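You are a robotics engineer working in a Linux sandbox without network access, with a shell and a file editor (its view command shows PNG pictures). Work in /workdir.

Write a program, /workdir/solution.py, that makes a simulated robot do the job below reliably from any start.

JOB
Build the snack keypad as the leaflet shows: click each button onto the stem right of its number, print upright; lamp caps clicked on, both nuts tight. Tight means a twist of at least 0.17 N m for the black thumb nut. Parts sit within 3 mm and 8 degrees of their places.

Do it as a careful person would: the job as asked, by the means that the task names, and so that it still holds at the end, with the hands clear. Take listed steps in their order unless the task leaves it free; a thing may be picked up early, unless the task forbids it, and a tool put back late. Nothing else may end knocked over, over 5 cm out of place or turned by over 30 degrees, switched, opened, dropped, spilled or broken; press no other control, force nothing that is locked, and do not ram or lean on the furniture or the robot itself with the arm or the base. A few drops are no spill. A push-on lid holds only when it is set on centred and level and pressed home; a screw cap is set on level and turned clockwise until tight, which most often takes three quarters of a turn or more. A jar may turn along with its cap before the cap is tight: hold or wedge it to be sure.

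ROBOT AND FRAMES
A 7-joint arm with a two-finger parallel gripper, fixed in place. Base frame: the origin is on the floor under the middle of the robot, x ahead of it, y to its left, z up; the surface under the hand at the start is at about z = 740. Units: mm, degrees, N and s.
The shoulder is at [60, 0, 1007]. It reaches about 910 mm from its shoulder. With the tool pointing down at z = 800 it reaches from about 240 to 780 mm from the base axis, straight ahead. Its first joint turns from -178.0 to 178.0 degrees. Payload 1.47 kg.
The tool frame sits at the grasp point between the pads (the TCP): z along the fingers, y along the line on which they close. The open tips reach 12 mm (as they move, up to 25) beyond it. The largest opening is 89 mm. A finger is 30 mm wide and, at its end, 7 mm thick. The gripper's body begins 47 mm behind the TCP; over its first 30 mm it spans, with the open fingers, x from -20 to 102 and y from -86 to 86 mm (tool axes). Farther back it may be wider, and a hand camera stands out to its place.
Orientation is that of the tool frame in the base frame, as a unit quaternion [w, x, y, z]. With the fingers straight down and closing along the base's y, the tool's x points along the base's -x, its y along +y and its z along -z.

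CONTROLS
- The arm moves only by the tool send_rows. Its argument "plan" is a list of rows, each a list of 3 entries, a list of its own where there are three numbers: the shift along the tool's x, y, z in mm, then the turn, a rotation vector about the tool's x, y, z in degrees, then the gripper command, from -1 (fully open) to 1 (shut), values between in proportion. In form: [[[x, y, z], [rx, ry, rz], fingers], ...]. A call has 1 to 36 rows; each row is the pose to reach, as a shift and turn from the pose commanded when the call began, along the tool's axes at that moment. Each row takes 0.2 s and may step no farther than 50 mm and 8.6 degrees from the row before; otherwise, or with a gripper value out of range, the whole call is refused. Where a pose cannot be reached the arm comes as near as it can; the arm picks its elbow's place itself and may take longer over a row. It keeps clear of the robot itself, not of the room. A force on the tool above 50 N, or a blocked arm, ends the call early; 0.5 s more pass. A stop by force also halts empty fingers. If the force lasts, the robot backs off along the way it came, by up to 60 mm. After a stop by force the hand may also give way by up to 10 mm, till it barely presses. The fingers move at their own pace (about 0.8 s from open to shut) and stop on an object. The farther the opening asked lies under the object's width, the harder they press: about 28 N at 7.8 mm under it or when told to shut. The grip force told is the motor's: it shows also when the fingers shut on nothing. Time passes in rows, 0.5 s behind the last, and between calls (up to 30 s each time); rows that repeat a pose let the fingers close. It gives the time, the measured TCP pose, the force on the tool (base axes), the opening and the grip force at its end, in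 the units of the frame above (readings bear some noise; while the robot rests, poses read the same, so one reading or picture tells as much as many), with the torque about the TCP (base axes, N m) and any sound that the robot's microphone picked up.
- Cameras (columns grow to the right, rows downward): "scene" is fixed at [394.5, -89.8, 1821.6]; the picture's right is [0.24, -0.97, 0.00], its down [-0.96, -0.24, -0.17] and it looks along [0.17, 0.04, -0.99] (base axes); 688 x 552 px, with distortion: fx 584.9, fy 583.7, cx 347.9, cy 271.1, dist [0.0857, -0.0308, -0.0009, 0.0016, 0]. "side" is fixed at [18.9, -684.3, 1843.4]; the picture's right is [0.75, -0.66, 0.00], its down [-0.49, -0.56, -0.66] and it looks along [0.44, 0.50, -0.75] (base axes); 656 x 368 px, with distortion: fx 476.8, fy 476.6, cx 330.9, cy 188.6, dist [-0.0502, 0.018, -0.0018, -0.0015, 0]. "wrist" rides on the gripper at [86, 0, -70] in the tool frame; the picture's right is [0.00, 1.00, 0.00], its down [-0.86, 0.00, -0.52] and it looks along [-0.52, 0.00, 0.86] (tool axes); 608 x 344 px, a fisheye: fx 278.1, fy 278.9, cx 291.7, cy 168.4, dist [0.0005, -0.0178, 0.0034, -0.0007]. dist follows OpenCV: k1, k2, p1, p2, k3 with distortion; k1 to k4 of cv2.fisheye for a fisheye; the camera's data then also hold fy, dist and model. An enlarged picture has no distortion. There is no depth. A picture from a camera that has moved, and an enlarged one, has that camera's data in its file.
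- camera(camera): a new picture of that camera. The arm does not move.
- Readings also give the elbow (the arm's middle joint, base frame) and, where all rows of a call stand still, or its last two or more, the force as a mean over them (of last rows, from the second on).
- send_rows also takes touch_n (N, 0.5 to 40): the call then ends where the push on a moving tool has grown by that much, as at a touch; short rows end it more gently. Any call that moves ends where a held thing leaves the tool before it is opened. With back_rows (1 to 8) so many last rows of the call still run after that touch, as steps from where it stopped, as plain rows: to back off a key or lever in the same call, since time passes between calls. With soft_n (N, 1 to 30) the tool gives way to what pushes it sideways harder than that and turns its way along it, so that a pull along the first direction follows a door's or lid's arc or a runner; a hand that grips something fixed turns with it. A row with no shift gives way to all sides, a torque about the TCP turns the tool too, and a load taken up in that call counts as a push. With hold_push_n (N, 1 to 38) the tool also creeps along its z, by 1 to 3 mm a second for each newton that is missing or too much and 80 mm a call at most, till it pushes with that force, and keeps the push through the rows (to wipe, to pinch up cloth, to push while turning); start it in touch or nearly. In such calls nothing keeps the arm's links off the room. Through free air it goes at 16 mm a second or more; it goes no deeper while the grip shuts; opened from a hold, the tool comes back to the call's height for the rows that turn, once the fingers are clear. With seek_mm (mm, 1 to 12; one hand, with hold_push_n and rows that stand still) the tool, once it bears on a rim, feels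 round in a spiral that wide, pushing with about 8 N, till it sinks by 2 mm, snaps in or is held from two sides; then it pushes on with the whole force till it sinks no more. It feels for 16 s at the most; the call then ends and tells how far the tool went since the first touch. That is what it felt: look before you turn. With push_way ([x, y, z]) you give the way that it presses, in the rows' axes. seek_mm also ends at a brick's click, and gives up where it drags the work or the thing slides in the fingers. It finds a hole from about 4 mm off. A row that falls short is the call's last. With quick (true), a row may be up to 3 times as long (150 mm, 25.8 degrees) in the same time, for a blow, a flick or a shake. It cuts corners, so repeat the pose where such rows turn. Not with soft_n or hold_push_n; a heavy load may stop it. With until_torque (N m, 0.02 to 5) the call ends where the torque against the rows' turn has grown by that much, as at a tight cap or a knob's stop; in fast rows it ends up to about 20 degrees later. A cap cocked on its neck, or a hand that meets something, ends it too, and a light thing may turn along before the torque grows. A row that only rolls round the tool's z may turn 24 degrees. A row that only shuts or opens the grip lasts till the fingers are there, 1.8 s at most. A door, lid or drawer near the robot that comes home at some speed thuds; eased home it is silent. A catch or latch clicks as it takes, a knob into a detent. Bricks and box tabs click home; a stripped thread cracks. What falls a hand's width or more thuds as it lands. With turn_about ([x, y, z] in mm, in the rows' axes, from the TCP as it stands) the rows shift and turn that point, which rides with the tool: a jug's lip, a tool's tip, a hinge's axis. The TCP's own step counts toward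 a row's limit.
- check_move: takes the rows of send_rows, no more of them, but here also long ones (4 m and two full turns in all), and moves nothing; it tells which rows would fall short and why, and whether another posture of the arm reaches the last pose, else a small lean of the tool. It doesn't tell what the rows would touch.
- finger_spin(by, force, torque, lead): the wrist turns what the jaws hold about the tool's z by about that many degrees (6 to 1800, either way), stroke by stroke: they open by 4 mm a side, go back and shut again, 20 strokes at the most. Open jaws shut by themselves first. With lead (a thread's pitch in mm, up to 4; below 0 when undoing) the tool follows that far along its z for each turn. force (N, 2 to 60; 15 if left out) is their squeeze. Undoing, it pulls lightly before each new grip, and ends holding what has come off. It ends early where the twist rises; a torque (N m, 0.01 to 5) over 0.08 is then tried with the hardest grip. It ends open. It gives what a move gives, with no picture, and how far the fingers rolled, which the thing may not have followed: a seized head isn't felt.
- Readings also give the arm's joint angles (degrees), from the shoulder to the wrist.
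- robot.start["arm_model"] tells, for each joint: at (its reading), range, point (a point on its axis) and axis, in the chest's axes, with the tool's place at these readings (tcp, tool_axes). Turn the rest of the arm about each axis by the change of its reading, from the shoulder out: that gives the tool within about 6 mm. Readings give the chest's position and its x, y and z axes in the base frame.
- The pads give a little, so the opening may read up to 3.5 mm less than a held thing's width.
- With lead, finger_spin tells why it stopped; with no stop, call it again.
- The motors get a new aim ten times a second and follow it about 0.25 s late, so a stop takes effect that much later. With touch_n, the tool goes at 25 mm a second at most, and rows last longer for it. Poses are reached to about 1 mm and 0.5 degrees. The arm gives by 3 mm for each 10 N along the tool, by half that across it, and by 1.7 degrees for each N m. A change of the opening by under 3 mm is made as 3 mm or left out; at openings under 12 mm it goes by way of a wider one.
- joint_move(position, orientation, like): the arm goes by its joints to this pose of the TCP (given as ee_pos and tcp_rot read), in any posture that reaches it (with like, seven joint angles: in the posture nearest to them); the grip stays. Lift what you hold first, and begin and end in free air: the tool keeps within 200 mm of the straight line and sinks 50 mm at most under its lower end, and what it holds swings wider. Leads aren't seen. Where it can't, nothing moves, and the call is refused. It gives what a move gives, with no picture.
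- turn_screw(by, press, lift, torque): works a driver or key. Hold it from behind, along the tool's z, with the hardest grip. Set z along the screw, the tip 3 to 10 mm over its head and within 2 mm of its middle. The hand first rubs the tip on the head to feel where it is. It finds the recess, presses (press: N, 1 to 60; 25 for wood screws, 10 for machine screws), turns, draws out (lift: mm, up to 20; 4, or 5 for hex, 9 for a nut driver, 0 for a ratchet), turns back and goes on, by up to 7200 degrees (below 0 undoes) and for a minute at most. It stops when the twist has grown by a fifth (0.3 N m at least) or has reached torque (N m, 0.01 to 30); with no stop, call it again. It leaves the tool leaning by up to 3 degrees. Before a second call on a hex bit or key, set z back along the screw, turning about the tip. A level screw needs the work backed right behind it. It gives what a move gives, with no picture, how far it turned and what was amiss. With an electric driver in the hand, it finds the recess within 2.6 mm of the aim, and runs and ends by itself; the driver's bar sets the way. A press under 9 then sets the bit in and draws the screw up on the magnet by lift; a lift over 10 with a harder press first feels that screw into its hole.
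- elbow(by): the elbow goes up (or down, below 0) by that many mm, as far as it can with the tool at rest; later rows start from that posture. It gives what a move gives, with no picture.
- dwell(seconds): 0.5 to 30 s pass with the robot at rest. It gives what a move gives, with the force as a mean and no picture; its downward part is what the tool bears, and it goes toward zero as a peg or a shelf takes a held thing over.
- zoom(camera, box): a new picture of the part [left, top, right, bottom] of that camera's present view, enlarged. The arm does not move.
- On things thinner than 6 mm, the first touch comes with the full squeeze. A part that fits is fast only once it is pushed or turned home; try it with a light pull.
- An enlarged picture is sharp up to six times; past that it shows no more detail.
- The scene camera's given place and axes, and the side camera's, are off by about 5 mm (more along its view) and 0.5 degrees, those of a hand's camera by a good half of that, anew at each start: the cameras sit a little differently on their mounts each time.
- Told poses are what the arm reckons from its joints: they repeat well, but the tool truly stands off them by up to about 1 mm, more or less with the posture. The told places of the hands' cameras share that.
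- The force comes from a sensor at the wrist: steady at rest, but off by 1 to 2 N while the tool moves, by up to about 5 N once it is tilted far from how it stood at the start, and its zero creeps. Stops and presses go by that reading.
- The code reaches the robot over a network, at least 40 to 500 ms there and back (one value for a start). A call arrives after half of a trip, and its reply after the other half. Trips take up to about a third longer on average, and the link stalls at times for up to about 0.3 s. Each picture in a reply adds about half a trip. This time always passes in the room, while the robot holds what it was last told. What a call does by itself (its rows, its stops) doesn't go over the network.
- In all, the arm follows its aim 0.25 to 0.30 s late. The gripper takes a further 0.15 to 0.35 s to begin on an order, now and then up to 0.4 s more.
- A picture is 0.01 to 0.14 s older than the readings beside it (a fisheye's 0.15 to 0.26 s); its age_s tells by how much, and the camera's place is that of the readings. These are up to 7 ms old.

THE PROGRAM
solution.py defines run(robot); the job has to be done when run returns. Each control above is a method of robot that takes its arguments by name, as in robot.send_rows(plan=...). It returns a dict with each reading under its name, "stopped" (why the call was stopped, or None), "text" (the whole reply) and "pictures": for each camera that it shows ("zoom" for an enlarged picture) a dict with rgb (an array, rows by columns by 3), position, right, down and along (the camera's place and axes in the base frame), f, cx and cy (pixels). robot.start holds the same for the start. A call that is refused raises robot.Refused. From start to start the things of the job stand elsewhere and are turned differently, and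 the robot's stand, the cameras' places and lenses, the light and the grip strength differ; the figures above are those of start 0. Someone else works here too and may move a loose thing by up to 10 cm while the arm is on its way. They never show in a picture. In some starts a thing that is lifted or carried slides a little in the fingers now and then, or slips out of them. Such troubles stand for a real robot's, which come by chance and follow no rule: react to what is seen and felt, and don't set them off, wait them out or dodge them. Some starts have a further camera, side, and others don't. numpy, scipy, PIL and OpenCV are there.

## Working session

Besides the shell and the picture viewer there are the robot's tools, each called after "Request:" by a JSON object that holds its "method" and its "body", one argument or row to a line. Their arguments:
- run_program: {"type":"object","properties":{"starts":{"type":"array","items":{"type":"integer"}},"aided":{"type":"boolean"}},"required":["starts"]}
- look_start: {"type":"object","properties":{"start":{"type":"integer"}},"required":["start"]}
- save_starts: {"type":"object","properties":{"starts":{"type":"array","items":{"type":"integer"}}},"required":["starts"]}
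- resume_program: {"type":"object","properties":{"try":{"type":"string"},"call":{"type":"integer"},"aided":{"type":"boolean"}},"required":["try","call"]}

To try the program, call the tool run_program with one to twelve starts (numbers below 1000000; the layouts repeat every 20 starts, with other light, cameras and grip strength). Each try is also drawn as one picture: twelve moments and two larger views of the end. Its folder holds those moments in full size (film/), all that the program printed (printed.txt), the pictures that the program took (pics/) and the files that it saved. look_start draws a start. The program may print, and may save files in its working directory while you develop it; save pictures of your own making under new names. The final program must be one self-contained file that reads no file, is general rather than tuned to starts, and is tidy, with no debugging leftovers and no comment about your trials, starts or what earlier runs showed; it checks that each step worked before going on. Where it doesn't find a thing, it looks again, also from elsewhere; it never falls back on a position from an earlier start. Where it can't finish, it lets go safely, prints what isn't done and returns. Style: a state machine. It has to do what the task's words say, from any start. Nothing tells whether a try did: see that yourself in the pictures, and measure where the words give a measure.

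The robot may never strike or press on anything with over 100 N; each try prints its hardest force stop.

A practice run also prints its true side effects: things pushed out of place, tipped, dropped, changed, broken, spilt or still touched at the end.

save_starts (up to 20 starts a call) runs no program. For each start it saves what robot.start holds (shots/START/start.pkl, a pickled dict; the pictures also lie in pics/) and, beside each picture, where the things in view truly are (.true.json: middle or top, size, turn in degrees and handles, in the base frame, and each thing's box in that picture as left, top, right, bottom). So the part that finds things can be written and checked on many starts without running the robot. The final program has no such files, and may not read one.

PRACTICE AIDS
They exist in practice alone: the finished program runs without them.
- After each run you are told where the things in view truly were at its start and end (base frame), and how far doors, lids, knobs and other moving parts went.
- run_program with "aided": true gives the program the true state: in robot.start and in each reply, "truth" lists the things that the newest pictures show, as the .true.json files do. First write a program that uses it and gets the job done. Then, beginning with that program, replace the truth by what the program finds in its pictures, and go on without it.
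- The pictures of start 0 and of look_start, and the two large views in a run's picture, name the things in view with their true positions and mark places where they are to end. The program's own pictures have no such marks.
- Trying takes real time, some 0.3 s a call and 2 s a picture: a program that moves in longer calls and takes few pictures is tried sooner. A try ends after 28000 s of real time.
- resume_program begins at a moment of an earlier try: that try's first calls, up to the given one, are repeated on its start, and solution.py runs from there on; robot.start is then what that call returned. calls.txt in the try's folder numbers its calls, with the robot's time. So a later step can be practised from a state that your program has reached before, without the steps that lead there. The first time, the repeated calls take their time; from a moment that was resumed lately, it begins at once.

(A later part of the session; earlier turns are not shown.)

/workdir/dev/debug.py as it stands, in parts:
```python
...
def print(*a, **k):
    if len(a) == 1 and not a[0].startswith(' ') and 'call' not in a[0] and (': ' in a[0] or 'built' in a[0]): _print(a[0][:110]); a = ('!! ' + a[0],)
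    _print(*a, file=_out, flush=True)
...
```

Request:
{"method": "run_program", "body": {
  "starts": [512,513,514,515,516,517,518,519,520,521,522,523]
}}

```text
start 512: the program ran to its end; ended at 1538 s after 654 calls; force stops 0; side effects: none; picture: runs/042_start512/film.png
truly, at the start (base frame, mm): face plate middle [655.0, 215.0, 772.0], turned -90.0 degrees; number button middle [629.0, -294.0, 757.0], turned -115.0 degrees; number button middle [633.0, -404.0, 757.0], turned -90.0 degrees; number button middle [324.0, -241.0, 749.0], turned -148.0 degrees; number button middle [522.0, -388.0, 757.0], turned -163.0 degrees; number button middle [410.0, -251.0, 749.0], turned -33.0 degrees; number button middle [577.0, -245.0, 757.0], turned -75.0 degrees; number button middle [576.0, -346.0, 757.0], turned -99.0 degrees; number button middle [586.0, -389.0, 757.0], turned 37.0 degrees; number button middle [420.0, -179.0, 749.0], turned -125.0 degrees; number button middle [630.0, -351.0, 757.0], turned -93.0 degrees; number button middle [578.0, -299.0, 757.0], turned -75.0 degrees; number button middle [653.0, -218.0, 757.0], turned -166.0 degrees; cancel button middle [510.0, 76.0, 757.0], turned 58.0 degrees; red lamp cap middle [403.0, -22.0, 747.0], turned -39.0 degrees; green lamp cap middle [434.0, 154.0, 747.0], turned 23.0 degrees
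truly, at the end (base frame, mm): face plate middle [609.0, -70.0, 789.0], turned -90.0 degrees; number button middle [629.0, -13.0, 784.0], turned -91.0 degrees; number button middle [629.0, -51.0, 784.0], turned -89.0 degrees; number button middle [630.0, -89.0, 784.0], turned -88.0 degrees; number button middle [630.0, -127.0, 784.0], turned -89.0 degrees; number button middle [593.0, -13.0, 784.0], turned -90.0 degrees; number button middle [593.0, -51.0, 784.0], turned -90.0 degrees; number button middle [594.0, -89.0, 784.0], turned -90.0 degrees; number button middle [594.0, -127.0, 784.0], turned -89.0 degrees; number button middle [557.0, -14.0, 784.0], turned -90.0 degrees; number button middle [557.0, -52.0, 784.0], turned -90.0 degrees; number button middle [558.0, -90.0, 784.0], turned -90.0 degrees; number button middle [558.0, -128.0, 784.0], turned -90.0 degrees; cancel button middle [665.0, -127.0, 784.0], turned -90.0 degrees; red lamp cap middle [664.0, -4.0, 784.0], turned 83.0 degrees; green lamp cap middle [664.0, -34.0, 784.0], turned 22.0 degrees
The keypad is built.

start 513: the program ran to its end; ended at 1478 s after 772 calls; force stops 0; side effects: none; picture: runs/042_start513/film.png
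truly, at the start (base frame, mm): face plate middle [705.0, 315.0, 772.0], turned -90.0 degrees; number button middle [683.0, -207.0, 757.0], turned 167.0 degrees; number button middle [757.0, -280.0, 757.0], turned -66.0 degrees; number button middle [422.0, -82.0, 749.0], turned -144.0 degrees; number button middle [572.0, -304.0, 757.0], turned -105.0 degrees; number button middle [569.0, -251.0, 757.0], turned -99.0 degrees; number button middle [627.0, -145.0, 757.0], turned -75.0 degrees; number button middle [626.0, -246.0, 757.0], turned -99.0 degrees; number button middle [628.0, -300.0, 757.0], turned -108.0 degrees; number button middle [478.0, -168.0, 749.0], turned -150.0 degrees; number button middle [680.0, -251.0, 757.0], turned -93.0 degrees; number button middle [628.0, -199.0, 757.0], turned -75.0 degrees; number button middle [683.0, -142.0, 757.0], turned -103.0 degrees; cancel button middle [547.0, 294.0, 757.0], turned 131.0 degrees; red lamp cap middle [580.0, 186.0, 755.0], turned -163.0 degrees; green lamp cap middle [386.0, 143.0, 747.0], turned 2.0 degrees
truly, at the end (base frame, mm): face plate middle [658.0, 30.0, 789.0], turned -90.0 degrees; number button middle [679.0, 86.0, 784.0], turned -91.0 degrees; number button middle [679.0, 48.0, 784.0], turned -90.0 degrees; number button middle [679.0, 10.0, 784.0], turned -90.0 degrees; number button middle [678.0, -28.0, 784.0], turned -89.0 degrees; number button middle [643.0, 87.0, 784.0], turned -91.0 degrees; number button middle [643.0, 49.0, 784.0], turned -90.0 degrees; number button middle [643.0, 11.0, 784.0], turned -90.0 degrees; number button middle [642.0, -27.0, 784.0], turned -90.0 degrees; number button middle [607.0, 87.0, 784.0], turned -90.0 degrees; number button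 middle [607.0, 49.0, 784.0], turned -90.0 degrees; number button middle [607.0, 11.0, 784.0], turned -91.0 degrees; number button middle [606.0, -27.0, 784.0], turned -90.0 degrees; cancel button middle [713.0, -28.0, 784.0], turned -90.0 degrees; red lamp cap middle [714.0, 95.0, 784.0], turned -111.0 degrees; green lamp cap middle [714.0, 65.0, 784.0], turned -54.0 degrees
left nut: its post is not seen in its place
right nut: its post is not seen in its place
right nut: its post is not seen in its place
The keypad is built.

start 514: the program ran to its end; ended at 1322 s after 670 calls; force stops 0; side effects: none; picture: runs/042_start514/film.png
truly, at the start (base frame, mm): face plate middle [655.0, 315.0, 772.0], turned -90.0 degrees; number button middle [629.0, -194.0, 757.0], turned -115.0 degrees; number button middle [666.0, -309.0, 757.0], turned 22.0 degrees; number button middle [520.0, -195.0, 757.0], turned -93.0 degrees; number button middle [522.0, -304.0, 757.0], turned -105.0 degrees; number button middle [519.0, -251.0, 757.0], turned -99.0 degrees; number button middle [609.0, -134.0, 757.0], turned -11.0 degrees; number button middle [576.0, -246.0, 757.0], turned -99.0 degrees; number button middle [580.0, -289.0, 757.0], turned 147.0 degrees; number button middle [521.0, -142.0, 757.0], turned -80.0 degrees; number button middle [630.0, -251.0, 757.0], turned -93.0 degrees; number button middle [578.0, -199.0, 757.0], turned -75.0 degrees; number button middle [738.0, -93.0, 757.0], turned 91.0 degrees; cancel button middle [504.0, 233.0, 757.0], turned -38.0 degrees; red lamp cap middle [496.0, 310.0, 755.0], turned -69.0 degrees; green lamp cap middle [444.0, 216.0, 747.0], turned 123.0 degrees
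truly, at the end (base frame, mm): face plate middle [609.0, 30.0, 789.0], turned -90.0 degrees; number button middle [630.0, 87.0, 784.0], turned -91.0 degrees; number button middle [630.0, 49.0, 784.0], turned -90.0 degrees; number button middle [630.0, 11.0, 784.0], turned -89.0 degrees; number button middle [630.0, -27.0, 784.0], turned -91.0 degrees; number button middle [594.0, 87.0, 784.0], turned -91.0 degrees; number button middle [594.0, 49.0, 784.0], turned -91.0 degrees; number button middle [594.0, 11.0, 784.0], turned -91.0 degrees; number button middle [594.0, -27.0, 784.0], turned -90.0 degrees; number button middle [558.0, 87.0, 784.0], turned -89.0 degrees; number button middle [558.0, 49.0, 784.0], turned -90.0 degrees; number button middle [558.0, 11.0, 784.0], turned -90.0 degrees; number button middle [558.0, -27.0, 784.0], turned -89.0 degrees; cancel button middle [665.0, -27.0, 784.0], turned -90.0 degrees; red lamp cap middle [665.0, 96.0, 784.0], turned -81.0 degrees; green lamp cap middle [665.0, 66.0, 784.0], turned -44.0 degrees
The keypad is built.

start 515: the program ran to its end; ended at 1289 s after 676 calls; force stops 0; side effects: none; picture: runs/042_start515/film.png
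truly, at the start (base frame, mm): face plate middle [655.0, 315.0, 772.0], turned -90.0 degrees; number button middle [629.0, -194.0, 757.0], turned -115.0 degrees; number button middle [671.0, -294.0, 757.0], turned 60.0 degrees; number button middle [520.0, -195.0, 757.0], turned -93.0 degrees; number button middle [495.0, -296.0, 757.0], turned 164.0 degrees; number button middle [519.0, -251.0, 757.0], turned -99.0 degrees; number button middle [591.0, -116.0, 757.0], turned -73.0 degrees; number button middle [576.0, -246.0, 757.0], turned -99.0 degrees; number button middle [578.0, -300.0, 757.0], turned -108.0 degrees; number button middle [498.0, -100.0, 757.0], turned 26.0 degrees; number button middle [630.0, -251.0, 757.0], turned -93.0 degrees; number button middle [578.0, -199.0, 757.0], turned -75.0 degrees; number button middle [730.0, -106.0, 757.0], turned -179.0 degrees; cancel button middle [481.0, 277.0, 757.0], turned -59.0 degrees; red lamp cap middle [444.0, 103.0, 747.0], turned 52.0 degrees; green lamp cap middle [420.0, 175.0, 747.0], turned 137.0 degrees
truly, at the end (base frame, mm): face plate middle [610.0, 31.0, 789.0], turned -90.0 degrees; number button middle [630.0, 87.0, 784.0], turned -91.0 degrees; number button middle [630.0, 49.0, 784.0], turned -89.0 degrees; number button middle [630.0, 11.0, 784.0], turned -89.0 degrees; number button middle [630.0, -27.0, 784.0], turned -89.0 degrees; number button middle [594.0, 87.0, 784.0], turned -89.0 degrees; number button middle [594.0, 49.0, 784.0], turned -89.0 degrees; number button middle [594.0, 11.0, 784.0], turned -91.0 degrees; number button middle [594.0, -27.0, 784.0], turned -89.0 degrees; number button middle [558.0, 87.0, 784.0], turned -90.0 degrees; number button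 middle [558.0, 49.0, 784.0], turned -90.0 degrees; number button middle [558.0, 11.0, 784.0], turned -90.0 degrees; number button middle [558.0, -27.0, 784.0], turned -88.0 degrees; cancel button middle [665.0, -27.0, 784.0], turned -90.0 degrees; red lamp cap middle [665.0, 96.0, 784.0], turned -45.0 degrees; green lamp cap middle [665.0, 66.0, 784.0], turned -114.0 degrees
red cap: a part is no longer where it was
The keypad is built.

start 516: the program ran to its end; ended at 1565 s after 800 calls; force stops 0; side effects: none; picture: runs/042_start516/film.png
truly, at the start (base frame, mm): face plate middle [705.0, 265.0, 772.0], turned -90.0 degrees; number button middle [679.0, -244.0, 757.0], turned -115.0 degrees; number button middle [736.0, -402.0, 757.0], turned -177.0 degrees; number button middle [570.0, -245.0, 757.0], turned -93.0 degrees; number button middle [589.0, -372.0, 757.0], turned -3.0 degrees; number button middle [528.0, -282.0, 757.0], turned -2.0 degrees; number button middle [627.0, -195.0, 757.0], turned -75.0 degrees; number button middle [649.0, -295.0, 757.0], turned 162.0 degrees; number button middle [653.0, -341.0, 757.0], turned 107.0 degrees; number button middle [527.0, -171.0, 757.0], turned -132.0 degrees; number button middle [758.0, -285.0, 757.0], turned 96.0 degrees; number button middle [628.0, -249.0, 757.0], turned -75.0 degrees; number button middle [683.0, -192.0, 757.0], turned -103.0 degrees; cancel button middle [552.0, 156.0, 757.0], turned 144.0 degrees; red lamp cap middle [509.0, 129.0, 747.0], turned 177.0 degrees; green lamp cap middle [599.0, 239.0, 755.0], turned 122.0 degrees
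truly, at the end (base frame, mm): face plate middle [659.0, -20.0, 789.0], turned -90.0 degrees; number button middle [680.0, 37.0, 784.0], turned -91.0 degrees; number button middle [680.0, -1.0, 784.0], turned -90.0 degrees; number button middle [680.0, -39.0, 784.0], turned -89.0 degrees; number button middle [680.0, -77.0, 784.0], turned -89.0 degrees; number button middle [644.0, 37.0, 784.0], turned -90.0 degrees; number button middle [644.0, -1.0, 784.0], turned -90.0 degrees; number button middle [644.0, -39.0, 784.0], turned -89.0 degrees; number button middle [644.0, -77.0, 784.0], turned -90.0 degrees; number button middle [608.0, 37.0, 784.0], turned -90.0 degrees; number button middle [608.0, -1.0, 784.0], turned -91.0 degrees; number button middle [608.0, -39.0, 784.0], turned -91.0 degrees; number button middle [608.0, -77.0, 784.0], turned -90.0 degrees; cancel button middle [715.0, -77.0, 784.0], turned -90.0 degrees; red lamp cap middle [715.0, 46.0, 784.0], turned -107.0 degrees; green lamp cap middle [715.0, 16.0, 784.0], turned -65.0 degrees
4: it slipped out of the fingers
10: a move was stopped: the held thing left the tool; the commanded pose is now the measured one
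The keypad is built.

start 517: the program ran to its end; ended at 1525 s after 727 calls; force stops 0; side effects: none; picture: runs/042_start517/film.png
truly, at the start (base frame, mm): face plate middle [705.0, 165.0, 772.0], turned -90.0 degrees; number button middle [679.0, -344.0, 757.0], turned -115.0 degrees; number button middle [683.0, -454.0, 757.0], turned -90.0 degrees; number button middle [556.0, -331.0, 757.0], turned 20.0 degrees; number button middle [400.0, -430.0, 749.0], turned 26.0 degrees; number button middle [446.0, -362.0, 749.0], turned -22.0 degrees; number button middle [627.0, -295.0, 757.0], turned -75.0 degrees; number button middle [626.0, -396.0, 757.0], turned -99.0 degrees; number button middle [628.0, -450.0, 757.0], turned -108.0 degrees; number button middle [443.0, -230.0, 749.0], turned -22.0 degrees; number button middle [680.0, -401.0, 757.0], turned -93.0 degrees; number button middle [628.0, -349.0, 757.0], turned -75.0 degrees; number button middle [683.0, -292.0, 757.0], turned -103.0 degrees; cancel button middle [571.0, 144.0, 757.0], turned -17.0 degrees; red lamp cap middle [597.0, 42.0, 755.0], turned -59.0 degrees; green lamp cap middle [405.0, 33.0, 747.0], turned 108.0 degrees
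truly, at the end (base frame, mm): face plate middle [660.0, -121.0, 789.0], turned -90.0 degrees; number button middle [680.0, -63.0, 784.0], turned -90.0 degrees; number button middle [680.0, -101.0, 784.0], turned -88.0 degrees; number button middle [680.0, -139.0, 784.0], turned -89.0 degrees; number button middle [680.0, -177.0, 784.0], turned -91.0 degrees; number button middle [644.0, -63.0, 784.0], turned -90.0 degrees; number button middle [644.0, -101.0, 784.0], turned -91.0 degrees; number button middle [644.0, -139.0, 784.0], turned -90.0 degrees; number button middle [644.0, -177.0, 784.0], turned -90.0 degrees; number button middle [608.0, -63.0, 784.0], turned -90.0 degrees; number button middle [608.0, -101.0, 784.0], turned -90.0 degrees; number button middle [608.0, -139.0, 784.0], turned -91.0 degrees; number button middle [608.0, -177.0, 784.0], turned -90.0 degrees; cancel button middle [715.0, -177.0, 784.0], turned -91.0 degrees; red lamp cap middle [715.0, -54.0, 784.0], turned -107.0 degrees; green lamp cap middle [715.0, -84.0, 784.0], turned -139.0 degrees
The keypad is built.

start 518: the program ran to its end; ended at 1546 s after 670 calls; force stops 0; side effects: none; picture: runs/042_start518/film.png
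truly, at the start (base frame, mm): face plate middle [655.0, 315.0, 772.0], turned -90.0 degrees; number button middle [629.0, -194.0, 757.0], turned -115.0 degrees; number button middle [706.0, -350.0, 757.0], turned 58.0 degrees; number button middle [520.0, -195.0, 757.0], turned -93.0 degrees; number button middle [538.0, -349.0, 757.0], turned 34.0 degrees; number button middle [519.0, -251.0, 757.0], turned -99.0 degrees; number button middle [608.0, -125.0, 757.0], turned 80.0 degrees; number button middle [576.0, -246.0, 757.0], turned -99.0 degrees; number button middle [611.0, -332.0, 757.0], turned -69.0 degrees; number button middle [521.0, -142.0, 757.0], turned -80.0 degrees; number button middle [704.0, -281.0, 757.0], turned 171.0 degrees; number button middle [578.0, -199.0, 757.0], turned -75.0 degrees; number button middle [660.0, -128.0, 757.0], turned 146.0 degrees; cancel button middle [476.0, 213.0, 757.0], turned 123.0 degrees; red lamp cap middle [345.0, 191.0, 747.0], turned -27.0 degrees; green lamp cap middle [436.0, 296.0, 747.0], turned -103.0 degrees
truly, at the end (base frame, mm): face plate middle [611.0, 31.0, 789.0], turned -90.0 degrees; number button middle [630.0, 87.0, 784.0], turned -91.0 degrees; number button middle [630.0, 49.0, 784.0], turned -90.0 degrees; number button middle [630.0, 11.0, 784.0], turned -89.0 degrees; number button middle [630.0, -27.0, 784.0], turned -91.0 degrees; number button middle [594.0, 87.0, 784.0], turned -89.0 degrees; number button middle [594.0, 49.0, 784.0], turned -90.0 degrees; number button middle [594.0, 11.0, 784.0], turned -90.0 degrees; number button middle [594.0, -27.0, 784.0], turned -89.0 degrees; number button middle [558.0, 87.0, 784.0], turned -90.0 degrees; number button middle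 [558.0, 49.0, 784.0], turned -89.0 degrees; number button middle [558.0, 11.0, 784.0], turned -90.0 degrees; number button middle [558.0, -27.0, 784.0], turned -89.0 degrees; cancel button middle [665.0, -27.0, 784.0], turned -89.0 degrees; red lamp cap middle [665.0, 96.0, 784.0], turned -79.0 degrees; green lamp cap middle [665.0, 66.0, 784.0], turned -50.0 degrees
The keypad is built.

start 519: the program ran to its end; ended at 1371 s after 704 calls; force stops 0; side effects: none; picture: runs/042_start519/film.png
truly, at the start (base frame, mm): face plate middle [705.0, 315.0, 772.0], turned -90.0 degrees; number button middle [679.0, -194.0, 757.0], turned -115.0 degrees; number button middle [731.0, -351.0, 757.0], turned -122.0 degrees; number button middle [570.0, -195.0, 757.0], turned -93.0 degrees; number button middle [529.0, -338.0, 757.0], turned -32.0 degrees; number button middle [569.0, -251.0, 757.0], turned -99.0 degrees; number button middle [627.0, -132.0, 757.0], turned 97.0 degrees; number button middle [660.0, -255.0, 757.0], turned -143.0 degrees; number button middle [628.0, -300.0, 757.0], turned -108.0 degrees; number button middle [404.0, -65.0, 749.0], turned 126.0 degrees; number button middle [740.0, -245.0, 757.0], turned -51.0 degrees; number button middle [628.0, -199.0, 757.0], turned -75.0 degrees; number button middle [683.0, -142.0, 757.0], turned -103.0 degrees; cancel button middle [553.0, 151.0, 757.0], turned 112.0 degrees; red lamp cap middle [418.0, 272.0, 747.0], turned -50.0 degrees; green lamp cap middle [560.0, 90.0, 755.0], turned 168.0 degrees
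truly, at the end (base frame, mm): face plate middle [659.0, 31.0, 789.0], turned -90.0 degrees; number button middle [680.0, 87.0, 784.0], turned -90.0 degrees; number button middle [680.0, 49.0, 784.0], turned -90.0 degrees; number button middle [680.0, 11.0, 784.0], turned -89.0 degrees; number button middle [680.0, -27.0, 784.0], turned -91.0 degrees; number button middle [644.0, 87.0, 784.0], turned -91.0 degrees; number button middle [644.0, 49.0, 784.0], turned -90.0 degrees; number button middle [644.0, 11.0, 784.0], turned -91.0 degrees; number button middle [644.0, -27.0, 784.0], turned -91.0 degrees; number button middle [608.0, 87.0, 784.0], turned -91.0 degrees; number button middle [608.0, 49.0, 784.0], turned -90.0 degrees; number button middle [608.0, 11.0, 784.0], turned -90.0 degrees; number button middle [608.0, -27.0, 784.0], turned -89.0 degrees; cancel button middle [715.0, -27.0, 784.0], turned -90.0 degrees; red lamp cap middle [715.0, 96.0, 784.0], turned -105.0 degrees; green lamp cap middle [715.0, 66.0, 784.0], turned 156.0 degrees
The keypad is built.

start 520: the program ran to its end; ended at 1596 s after 807 calls; force stops 0; side effects: none; picture: runs/042_start520/film.png
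truly, at the start (base frame, mm): face plate middle [705.0, 265.0, 772.0], turned -90.0 degrees; number button middle [679.0, -244.0, 757.0], turned -115.0 degrees; number button middle [697.0, -396.0, 757.0], turned 30.0 degrees; number button middle [570.0, -245.0, 757.0], turned -93.0 degrees; number button middle [558.0, -354.0, 757.0], turned 104.0 degrees; number button middle [569.0, -301.0, 757.0], turned -99.0 degrees; number button middle [627.0, -195.0, 757.0], turned -75.0 degrees; number button middle [626.0, -296.0, 757.0], turned -99.0 degrees; number button middle [628.0, -350.0, 757.0], turned -108.0 degrees; number button middle [565.0, -166.0, 757.0], turned 176.0 degrees; number button middle [779.0, -280.0, 757.0], turned 161.0 degrees; number button middle [628.0, -249.0, 757.0], turned -75.0 degrees; number button middle [687.0, -171.0, 757.0], turned 170.0 degrees; cancel button middle [584.0, 122.0, 757.0], turned -117.0 degrees; red lamp cap middle [445.0, 62.0, 747.0], turned 100.0 degrees; green lamp cap middle [600.0, 169.0, 755.0], turned -106.0 degrees
truly, at the end (base frame, mm): face plate middle [661.0, -20.0, 789.0], turned -90.0 degrees; number button middle [680.0, 37.0, 784.0], turned -91.0 degrees; number button middle [680.0, -1.0, 784.0], turned -90.0 degrees; number button middle [680.0, -39.0, 784.0], turned -88.0 degrees; number button middle [680.0, -77.0, 784.0], turned -90.0 degrees; number button middle [644.0, 37.0, 784.0], turned -90.0 degrees; number button middle [644.0, -1.0, 784.0], turned -91.0 degrees; number button middle [644.0, -39.0, 784.0], turned -91.0 degrees; number button middle [644.0, -77.0, 784.0], turned -89.0 degrees; number button middle [608.0, 37.0, 784.0], turned -91.0 degrees; number button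 middle [608.0, -1.0, 784.0], turned -90.0 degrees; number button middle [608.0, -39.0, 784.0], turned -90.0 degrees; number button middle [608.0, -77.0, 784.0], turned -90.0 degrees; cancel button middle [715.0, -77.0, 784.0], turned -89.0 degrees; red lamp cap middle [715.0, 46.0, 784.0], turned -109.0 degrees; green lamp cap middle [715.0, 16.0, 784.0], turned 150.0 degrees
green cap: the fingers closed to 0.0 mm instead of 15.0 mm
4: a move was stopped: the held thing left the tool; the commanded pose is now the measured one
left nut: a move was stopped: the held thing left the tool; the commanded pose is now the measured one
The keypad is built.

start 521: the program ran to its end; ended at 1671 s after 893 calls; force stops 0; side effects: none; picture: runs/042_start521/film.png
truly, at the start (base frame, mm): face plate middle [755.0, 315.0, 772.0], turned -90.0 degrees; number button middle [729.0, -194.0, 757.0], turned -115.0 degrees; number button middle [763.0, -294.0, 757.0], turned 83.0 degrees; number button middle [620.0, -195.0, 757.0], turned -93.0 degrees; number button middle [622.0, -304.0, 757.0], turned -105.0 degrees; number button middle [551.0, -241.0, 751.0], turned 85.0 degrees; number button middle [681.0, -113.0, 757.0], turned 156.0 degrees; number button middle [676.0, -246.0, 757.0], turned -99.0 degrees; number button middle [678.0, -300.0, 757.0], turned -108.0 degrees; number button middle [593.0, -71.0, 757.0], turned 69.0 degrees; number button middle [730.0, -251.0, 757.0], turned -93.0 degrees; number button middle [678.0, -199.0, 757.0], turned -75.0 degrees; number button middle [761.0, -113.0, 757.0], turned 175.0 degrees; cancel button middle [587.0, 293.0, 757.0], turned -125.0 degrees; red lamp cap middle [587.0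, 205.0, 755.0], turned 32.0 degrees; green lamp cap middle [611.0, 105.0, 755.0], turned -145.0 degrees
truly, at the end (base frame, mm): face plate middle [709.0, 30.0, 789.0], turned -90.0 degrees; number button middle [730.0, 87.0, 784.0], turned -91.0 degrees; number button middle [730.0, 49.0, 784.0], turned -89.0 degrees; number button middle [730.0, 11.0, 784.0], turned -88.0 degrees; number button middle [730.0, -27.0, 784.0], turned -89.0 degrees; number button middle [694.0, 87.0, 784.0], turned -90.0 degrees; number button middle [694.0, 49.0, 784.0], turned -90.0 degrees; number button middle [694.0, 11.0, 784.0], turned -91.0 degrees; number button middle [694.0, -27.0, 784.0], turned -89.0 degrees; number button middle [658.0, 87.0, 784.0], turned -90.0 degrees; number button middle [658.0, 49.0, 784.0], turned -90.0 degrees; number button middle [658.0, 11.0, 784.0], turned -90.0 degrees; number button middle [658.0, -27.0, 784.0], turned -90.0 degrees; cancel button middle [765.0, -27.0, 784.0], turned -92.0 degrees; red lamp cap middle [765.0, 96.0, 784.0], turned 86.0 degrees; green lamp cap middle [765.0, 66.0, 784.0], turned 37.0 degrees
6: it slipped out of the fingers
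8: a move was stopped: the held thing left the tool; the commanded pose is now the measured one
The keypad is built.

start 522: the program ran to its end; ended at 1535 s after 808 calls; force stops 0; side effects: none; picture: runs/042_start522/film.png
truly, at the start (base frame, mm): face plate middle [655.0, 265.0, 772.0], turned -90.0 degrees; number button middle [629.0, -244.0, 757.0], turned -115.0 degrees; number button middle [700.0, -349.0, 757.0], turned -110.0 degrees; number button middle [520.0, -245.0, 757.0], turned -93.0 degrees; number button middle [522.0, -354.0, 757.0], turned -105.0 degrees; number button middle [496.0, -291.0, 757.0], turned 79.0 degrees; number button middle [577.0, -195.0, 757.0], turned -75.0 degrees; number button middle [576.0, -296.0, 757.0], turned -99.0 degrees; number button middle [573.0, -333.0, 757.0], turned 89.0 degrees; number button middle [483.0, -179.0, 757.0], turned 139.0 degrees; number button middle [630.0, -301.0, 757.0], turned -93.0 degrees; number button middle [578.0, -249.0, 757.0], turned -75.0 degrees; number button middle [633.0, -192.0, 757.0], turned -103.0 degrees; cancel button middle [367.0, 169.0, 749.0], turned -80.0 degrees; red lamp cap middle [365.0, 58.0, 747.0], turned 169.0 degrees; green lamp cap middle [444.0, 86.0, 747.0], turned -89.0 degrees
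truly, at the end (base frame, mm): face plate middle [610.0, -20.0, 789.0], turned -90.0 degrees; number button middle [630.0, 37.0, 784.0], turned -91.0 degrees; number button middle [630.0, -1.0, 784.0], turned -90.0 degrees; number button middle [630.0, -39.0, 784.0], turned -89.0 degrees; number button middle [630.0, -77.0, 784.0], turned -91.0 degrees; number button middle [594.0, 37.0, 784.0], turned -91.0 degrees; number button middle [594.0, -1.0, 784.0], turned -91.0 degrees; number button middle [594.0, -39.0, 784.0], turned -90.0 degrees; number button middle [594.0, -77.0, 784.0], turned -89.0 degrees; number button middle [558.0, 37.0, 784.0], turned -90.0 degrees; number button middle [558.0, -1.0, 784.0], turned -90.0 degrees; number button middle [558.0, -39.0, 784.0], turned -90.0 degrees; number button middle [558.0, -77.0, 784.0], turned -90.0 degrees; cancel button middle [665.0, -77.0, 784.0], turned -91.0 degrees; red lamp cap middle [665.0, 46.0, 784.0], turned -62.0 degrees; green lamp cap middle [665.0, 16.0, 784.0], turned -19.0 degrees
7: a move was stopped: the held thing left the tool; the commanded pose is now the measured one
The keypad is built.

start 523: the program ran to its end; ended at 1734 s after 871 calls; force stops 0; side effects: none; picture: runs/042_start523/film.png
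truly, at the start (base frame, mm): face plate middle [655.0, 115.0, 772.0], turned -90.0 degrees; number button middle [629.0, -394.0, 757.0], turned -115.0 degrees; number button middle [685.0, -501.0, 757.0], turned 92.0 degrees; number button middle [453.0, -405.0, 751.0], turned 88.0 degrees; number button middle [453.0, -490.0, 749.0], turned 7.0 degrees; number button middle [519.0, -451.0, 757.0], turned -99.0 degrees; number button middle [577.0, -345.0, 757.0], turned -75.0 degrees; number button middle [576.0, -446.0, 757.0], turned -99.0 degrees; number button middle [578.0, -500.0, 757.0], turned -108.0 degrees; number button middle [503.0, -315.0, 757.0], turned -145.0 degrees; number button middle [630.0, -451.0, 757.0], turned -93.0 degrees; number button middle [578.0, -399.0, 757.0], turned -75.0 degrees; number button middle [630.0, -325.0, 757.0], turned -28.0 degrees; cancel button middle [485.0, 36.0, 757.0], turned 10.0 degrees; red lamp cap middle [532.0, -22.0, 755.0], turned 121.0 degrees; green lamp cap middle [535.0, 35.0, 755.0], turned 74.0 degrees
truly, at the end (base frame, mm): face plate middle [610.0, -171.0, 789.0], turned -90.0 degrees; number button middle [629.0, -113.0, 784.0], turned -90.0 degrees; number button middle [630.0, -151.0, 784.0], turned -90.0 degrees; number button middle [630.0, -189.0, 784.0], turned -90.0 degrees; number button middle [630.0, -227.0, 784.0], turned -90.0 degrees; number button middle [593.0, -113.0, 784.0], turned -90.0 degrees; number button middle [594.0, -151.0, 784.0], turned -91.0 degrees; number button middle [594.0, -189.0, 784.0], turned -91.0 degrees; number button middle [594.0, -227.0, 784.0], turned -88.0 degrees; number button middle [557.0, -113.0, 784.0], turned -90.0 degrees; number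 button middle [558.0, -151.0, 784.0], turned -90.0 degrees; number button middle [558.0, -189.0, 784.0], turned -90.0 degrees; number button middle [558.0, -227.0, 784.0], turned -90.0 degrees; cancel button middle [665.0, -227.0, 784.0], turned -91.0 degrees; red lamp cap middle [664.0, -104.0, 784.0], turned -113.0 degrees; green lamp cap middle [665.0, -134.0, 784.0], turned 16.0 degrees
5: it did not go down to its seat
The keypad is built.
```

View /workdir/runs/042_start513/film.png

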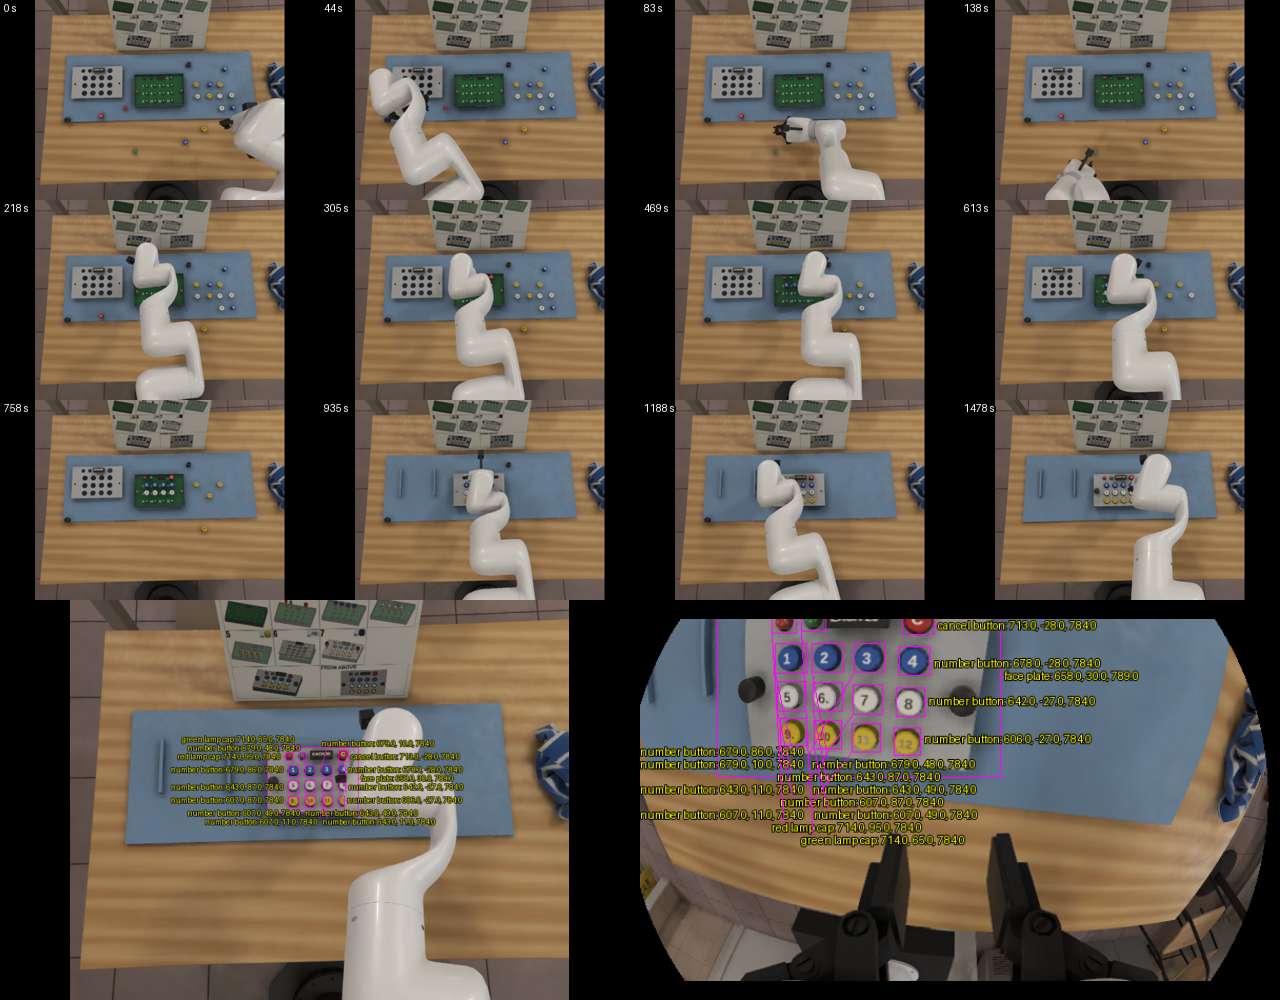

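```bash
cd /workdir; ls runs/042_start513 runs/042_start513/film; ls runs/042_start513/pics | tail -8; tail -25 runs/042_start513/calls.txt | cut -c1-260
```

```text
runs/042_start513:
calls.txt
film
film.png
pics
printed.txt
solution.py

runs/042_start513/film:
00_0s.png
01_44s.png
02_83s.png
03_138s.png
04_218s.png
05_305s.png
06_469s.png
07_613s.png
08_758s.png
09_935s.png
10_1188s.png
11_1478s.png
813_zoom.json
813_zoom.png
814_zoom.json
814_zoom.png
821_zoom.json
821_zoom.png
834_zoom.json
834_zoom.png
747 1274.7 s zoom
748 1276.8 s send_rows
749 1280.8 s joint_move
750 1281.9 s dwell
751 1282.0 s zoom
752 1282.1 s zoom
753 1285.0 s send_rows
754 1286.8 s send_rows
755 1289.6 s send_rows
756 1292.0 s joint_move
757 1293.1 s dwell
758 1295.5 s send_rows
759 1295.6 s zoom
760 1297.6 s send_rows
761 1298.6 s send_rows
762 1299.6 s send_rows
763 1301.1 s send_rows
764 1303.7 s send_rows
765 1354.6 s finger_spin
766 1414.0 s finger_spin
767 1461.9 s finger_spin
768 1473.8 s finger_spin
769 1476.0 s send_rows
770 1476.1 s zoom
771 1477.8 s send_rows
```

```bash
cd /workdir; python3 - <<'E'
import glob, cv2, numpy as np
tiles=[]
for s in range(512,524):
    im=cv2.imread(f'runs/042_start{s}/film.png')
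    t=im[615:985,640:1280].copy()
    t=cv2.resize(t,(533,308),interpolation=cv2.INTER_AREA)
    cv2.putText(t,str(s),(8,298),cv2.FONT_HERSHEY_SIMPLEX,0.9,(255,255,255),2)
    tiles.append(t)
m=np.vstack([np.hstack(tiles[i:i+3]) for i in range(0,12,3)])
cv2.imwrite('/tmp/ends.png',m)
E
grep -n "post is not seen" -B32 -A22 solution.py | sed -n 1,110p; grep -n "def post_shift" -A45 solution.py
```

```text
1654-        """Leaves the held part on a free spot."""
1655-        part, arm = self.part, self.arm
1656-        for _ in range(3):
1657-            release = self.planner.setting_down(part, self.held)
1658-            if release is None:
1659-                break
1660-            self.planner.travel(release.shifted(UP * HOVER))
1661-            self.check_hold()
1662-            place = release.place(self.held.at)
1663-            self.glance(place, 70)
1664-            if self.bench.space().hand_room(release, arm.width + PICK_SLACK) > 5:
1665-                if not arm.line(release.shifted(UP * 3), step=5, touch_n=4):
1666-                    arm.line(release.shifted(-UP * 4), step=1.5, touch_n=1.5)
1667-                self.check_hold()
1668-                self.let_go(PICK_SLACK)
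1669-                self.bench.confirm(Part(part.colour, Pose(place)))
1670-                return self.choose_part
1671-        raise Setback("there is no free spot to set it down")
1672-
1673-    def align(self):
1674-        """Measures the held part and its stem or stud in one picture, and works out where the hand must go."""
1675-        arm, bench, part, name = self.arm, self.bench, self.part, self.name
1676-        self.planner.travel(self.move.release.shifted(UP * HOVER))
1677-        self.check_hold()
1678-        view = arm.look(arm.pose.place(self.held.at + UP * 10), 33)
1679-        seen = measure_hold(view, part, arm.pose @ self.held)
1680-        if seen is None:
1681-            self.planner.troubles.append(arm.pose)
1682-            return self.set_down
1683-        self.held = arm.pose.inverse() @ seen
1684-        shift = post_shift(view, STUD if name in STUDS else STEM, bench.post(name))
1685-        if (shift is None or np.linalg.norm(shift) > 2.5) and self.setbacks < REFIND_AT:
1686:            raise Setback("its post is not seen in its place")
1687-        if shift is not None:
1688-            bench.board = bench.board.shifted(shift)
1689-        seat = bench.seat(name)
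1690-        rot = seat.rot if part.kind is BUTTON else toward(UP, seen.rot)
1691-        self.move.release = Pose(seat.at, rot) @ self.held.inverse()
1692-        if bench.space(seat=name).hand_room(self.move.release, arm.width + RELEASE_SLACK) < 0.2:
1693-            return self.set_down
1694-        return self.screw if part.kind is NUT else self.click
1695-
1696-    def settle_on(self, top, home):
1697-        """Lowers the held thing over posts that reach so far over its seat, and stirs until it is nearly home."""
1698-        self.come_down(self.move.release.shifted(UP * (top + 2)))
1699-        self.arm.line(self.move.release.shifted(-UP * 2), step=2, touch_n=2)
1700-        for rows, stir in ((10, 0), (3, 1), (3, 1.5)):
1701-            if self.over_release() > home:
1702-                self.arm.press(4, rows, stir)
1703-        self.check_hold()
1704-        if self.over_release() > home:
1705-            raise Setback("it did not go down to its seat")
1706-
1707-    def click(self):
1708-        """Sets the part on its stem and presses it home, once a button's print is seen to be upright there."""
556:def post_shift(view, shape, post):
557-    """How far a picture shows a stem or stud off its expected pose; None if it is not made out near there."""
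558-    fits = [fit_shape([view], shape, post.shifted((x, y, 0)), (1, 1, 0.01, 0.01, 0.01, 0.01), reaches=(0.6, 0.3, 0.2))
559-            for x, y in itertools.product(np.linspace(-3, 3, 5), repeat=2)]
560-    pose, match = max(fits, key=lambda fit: fit[1])
561-    return pose.at - post.at if match > GOOD_MATCH else None
562-
563-
564-def measure_plate(views, guesses):
565-    """The pose of the plate that fits the views best, starting from each of some guesses; or None."""
566-    fits = [fit_shape(views, PLATE, guess, (2, 2, 4, 3, 3, 2), reaches=(3, 2, 1, 0.6, 0.4)) for guess in guesses]
567-    pose, match = max(fits, key=lambda fit: fit[1], default=(None, 0))
568-    return pose if match > PLATE_MATCH else None
569-
570-
571-class Map:
572-    """Pictures laid flat on one height, the first on top; a mm to a cell, rows along x and columns along y."""
573-
574-    def __init__(self, views, middle, half_x, half_y):
575-        self.views, self.points = views, sheet(Pose(np.array(middle, float)), half_x, half_y, 1.0)
576-        self.tones = np.zeros(self.points.shape, np.float32)
577-        self.covered = np.zeros(self.points.shape[:2], bool)
578-        for view in reversed(views):
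579-            shown = view.shows_past_hand(self.points)
580-            self.tones[shown] = view.sample(self.points)[shown] + [view.exposure - views[0].exposure, 0, 0]
581-            self.covered |= shown
582-
583-    def shows_around(self, point):
584-        cell = np.round(self.views[0].at_height(point, self.points[0, 0, 2]) - self.points[0, 0])[:2].astype(int)
585-        return bool(np.all(cell >= 14) and self.covered[cell[0] - 14:, cell[1] - 14:][:29, :29].sum() == 29 * 29)
586-
587-    def over_box(self, pose, half, heights):
588-        """Which cells show an upright box, given the heights of its bottom and its top."""
589-        return np.any([np.all(abs(pose.local(self.views[0].at_height(self.points, z))[..., :2]) < half, axis=-1)
590-                       for z in heights], axis=0)
591-
592-    def mask(self, colour):
593-        return (colour_share(self.tones, colour) > 0.5) & self.covered
594-
595-    def patches(self, mask, close=5, thin=7):
596-        """The cells of each solid patch of a mask, largest first."""
597-        mask = mask.astype(np.uint8)
598-        for operation, size in ((cv2.MORPH_CLOSE, close), (cv2.MORPH_OPEN, thin)):
599-            mask = cv2.morphologyEx(mask, operation, cv2.getStructuringElement(cv2.MORPH_ELLIPSE, (size, size)))
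600-        cells = ndimage.value_indices(ndimage.label(mask)[0], ignore_value=0)
601-        return sorted(cells.values(), key=lambda c: -len(c[0]))
```

View /tmp/ends.png

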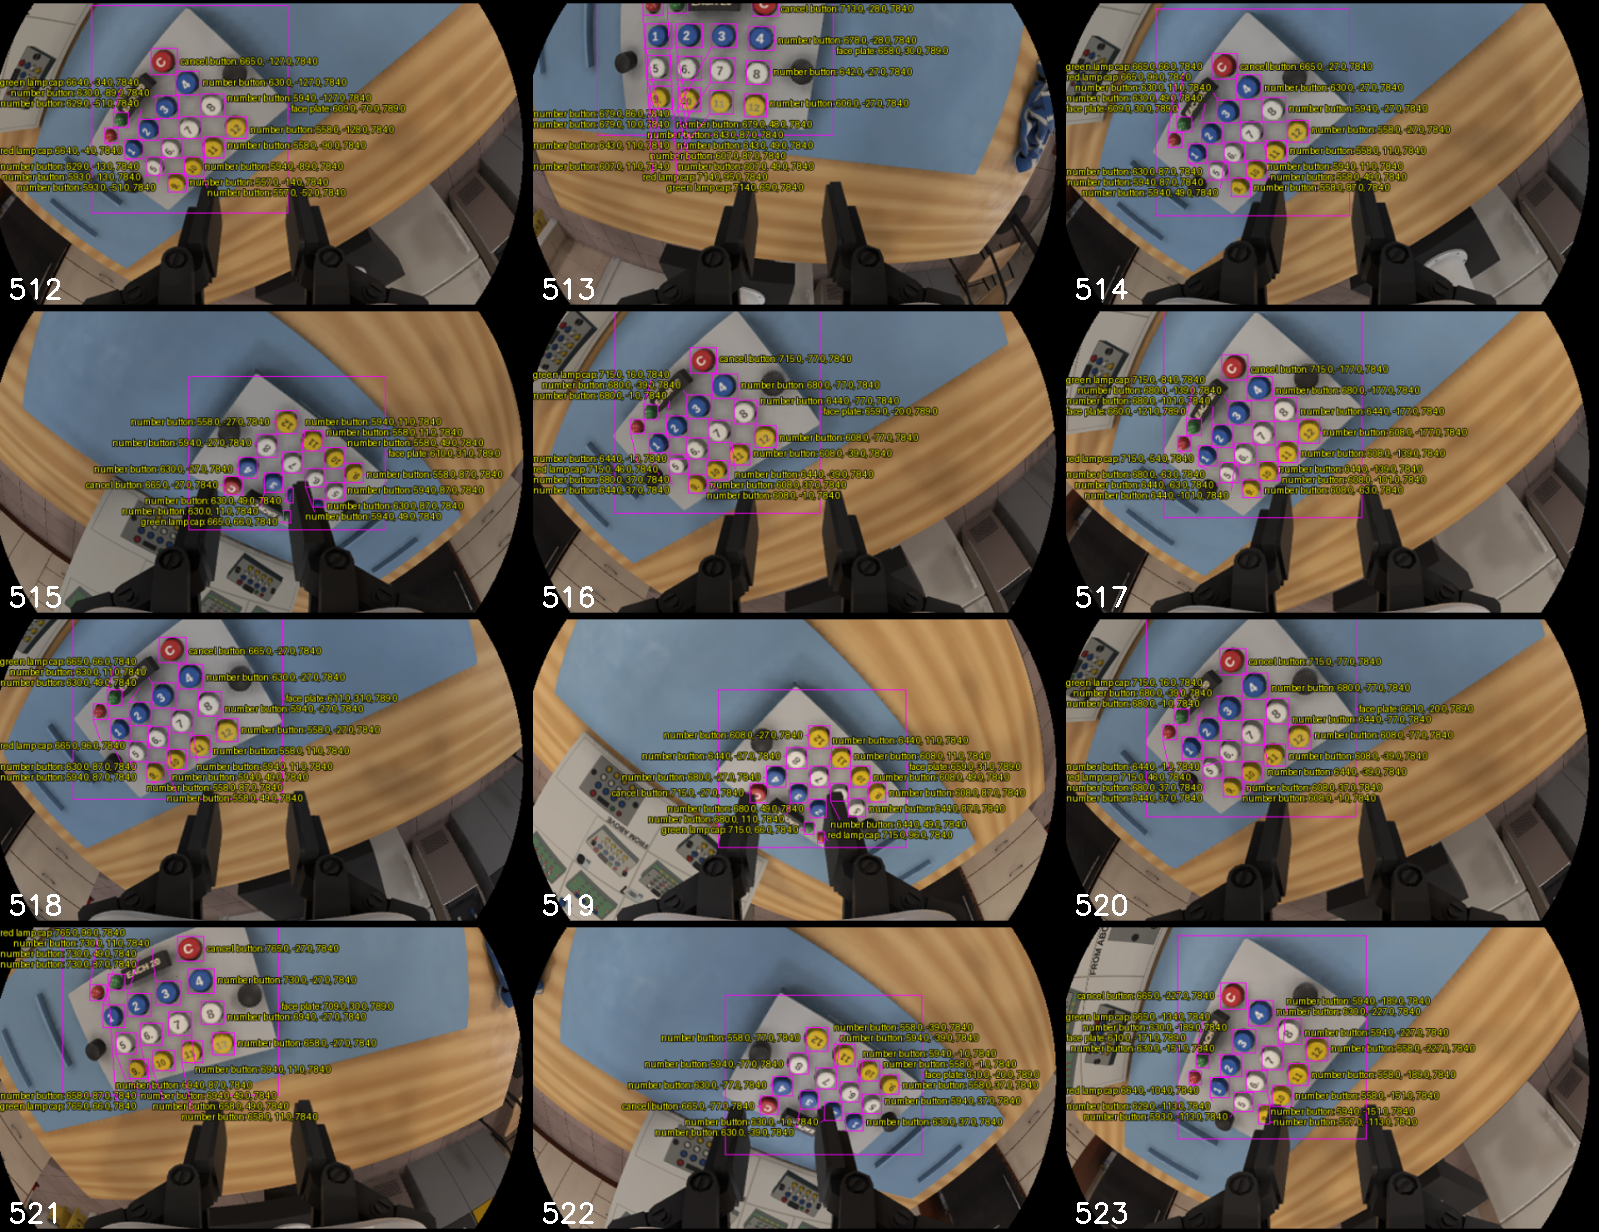

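```bash
cd /workdir; grep -n "def screw" -A62 solution.py; python3 - <<'E'
import glob, cv2, numpy as np, re, os
tiles=[]
for s in range(512,524):
    d=f'runs/042_start{s}'
    calls=[l.split() for l in open(d+'/calls.txt') if l.strip() and l.split()[0].isdigit()]
    kinds=[c[3] for c in calls]
    zooms=[i for i,k in enumerate(kinds) if k in('zoom','camera')]
    pics=sorted(glob.glob(d+'/pics/*_zoom.png'),key=lambda p:int(os.path.basename(p).split('_')[0]))
    zs=[i for i,k in enumerate(kinds) if k=='zoom']
    ends=[i for i,k in enumerate(kinds) if k=='finger_spin' and kinds[i+1]!='finger_spin']
    print(s,len(zs),len(pics),[(calls[i][0], sum(1 for j in range(i-6,i+1) if kinds[j]=='finger_spin')) for i in ends])
    for e in ends:
        nz=[z for z in zs if z>e][0]
        k=zs.index(nz)-len(zs)
        im=cv2.imread(pics[k])
        t=cv2.resize(im,(256,int(256*im.shape[0]/im.shape[1])),interpolation=cv2.INTER_AREA)
        c=np.zeros((200,256,3),np.uint8); h=min(200,t.shape[0]); o=(t.shape[0]-h)//2; c[:h]=t[o:o+h]
        cv2.putText(c,str(s),(4,20),cv2.FONT_HERSHEY_SIMPLEX,0.6,(0,255,255),2)
        tiles.append(c)
while len(tiles)%6: tiles.append(np.zeros_like(tiles[0]))
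cv2.imwrite('/tmp/nuts.png',np.vstack([np.hstack(tiles[i:i+6]) for i in range(0,len(tiles),6)]))
E
```

```text
1733:    def screw(self):
1734-        """Sets the nut on its stud and spins it down until the twist has reached TIGHT."""
1735-        arm = self.arm
1736-        self.settle_on(STUD_TOP - PLATE_TOP, 9.5)
1737-        self.held, arm.load = None, np.zeros((0, 4))
1738-        for _ in range(6):
1739-            if not self.fast and self.over_release() > -2:
1740-                self.fast = "torque asked" in arm.spin(800, TIGHT)
1741-        if self.fast:
1742-            arm.spin(10, TOP_UP)
1743-        arm.lift(HOVER, step=10, rest=3)
1744-        return self.verify
1745-
1746-    def verify(self):
1747-        """Checks in a picture that the part sits down on its seat, with its print upright."""
1748-        name, kind, colour, seat = self.name, self.part.kind, self.part.colour, self.bench.seat(self.name)
1749-        view = self.arm.look(seat.at, 26)
1750-        seen, _ = slide_shape(view, kind.shape, seat, 9, colour, (UP, self.arm.pose.rot[:, 1] / 6), 0.5)
1751-        seen, _ = fit_shape([view], kind.shape, seen, (0.4, 0.4, 2, 1, 1, 0.01), colour)
1752-        if agreement(view, kind, seen, colour) < GOOD_MATCH:
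1753-            raise Setback("it is not seen on its seat")
1754-        label, seen = read_print(view, seen, [name], 40) if kind is BUTTON else (None, seen)
1755-        right = abs(seen.at[2] - seat.at[2]) < 3.5 and not (label and abs(wrap(seen.yaw - seat.yaw)) > 8)
1756-        if kind is NUT and not (right and self.fast):
1757-            return self.take_off
1758-        if not self.fast:
1759-            return self.press_on_top if right else self.take_off
1760-        if not right:
1761-            self.faults.append(f"{name} (clicked on, but not straight)")
1762-        return self.step_done
1763-
1764-    def take_off(self):
1765-        """Takes a part that is not right off its post again, unless it proves to be fast."""
1766-        arm, kind = self.arm, self.part.kind
1767-        self.take(self.bench.seat(self.name), self.move.release, 2 * kind.radius, PART_LOAD)
1768-        unscrewed = kind is not NUT or any("come off" in arm.spin(-900, 2 * TIGHT) for _ in range(5))
1769-        if unscrewed and self.pull_lightly():
1770-            return self.set_down
1771-        if kind is NUT:
1772-            self.held = None
1773-            raise Setback("it does not come off its stud")
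1774-        self.fast = True
1775-        return self.verify
1776-
1777-    def step_done(self):
1778-        self.bench.fitted.append(self.name)
1779-        self.part = None
1780-        self.visits.clear()
1781-        self.planner.troubles.clear()
1782-        return self.next_step
1783-
1784-    # ---- states: the plate
1785-
1786-    def plate_views(self, plate):
1787-        return [self.arm.look(plate.place((10, y, 0)), 65) for y in (60, -60)]
1788-
1789-    def find_plate(self):
1790-        """Measures the plate from two sides, at whatever height it lies; on its seat, the step is done."""
1791-        bench, arm, seat = self.bench, self.arm, self.bench.seat("plate")
1792-        if bench.plate is None:
1793-            return self.search
1794-        last, views = bench.plate, []
1795-        for sight, distance in ((-UP, 260), (unit(last.rot[:, 0] * 0.7 - UP), 250)):
512 175 175 [('588', 4), ('650', 4)]
513 208 208 [('694', 4), ('768', 4)]
514 181 181 [('636', 4), ('666', 4)]
515 184 184 [('644', 4), ('673', 4)]
516 221 221 [('745', 4), ('797', 4)]
517 196 196 [('693', 4), ('723', 4)]
518 181 181 [('637', 4), ('666', 4)]
519 185 185 [('669', 4), ('699', 4)]
520 221 221 [('773', 4), ('803', 4)]
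521 239 239 [('859', 4), ('889', 4)]
522 213 213 [('774', 4), ('803', 4)]
523 227 227 [('833', 4), ('866', 4)]
```

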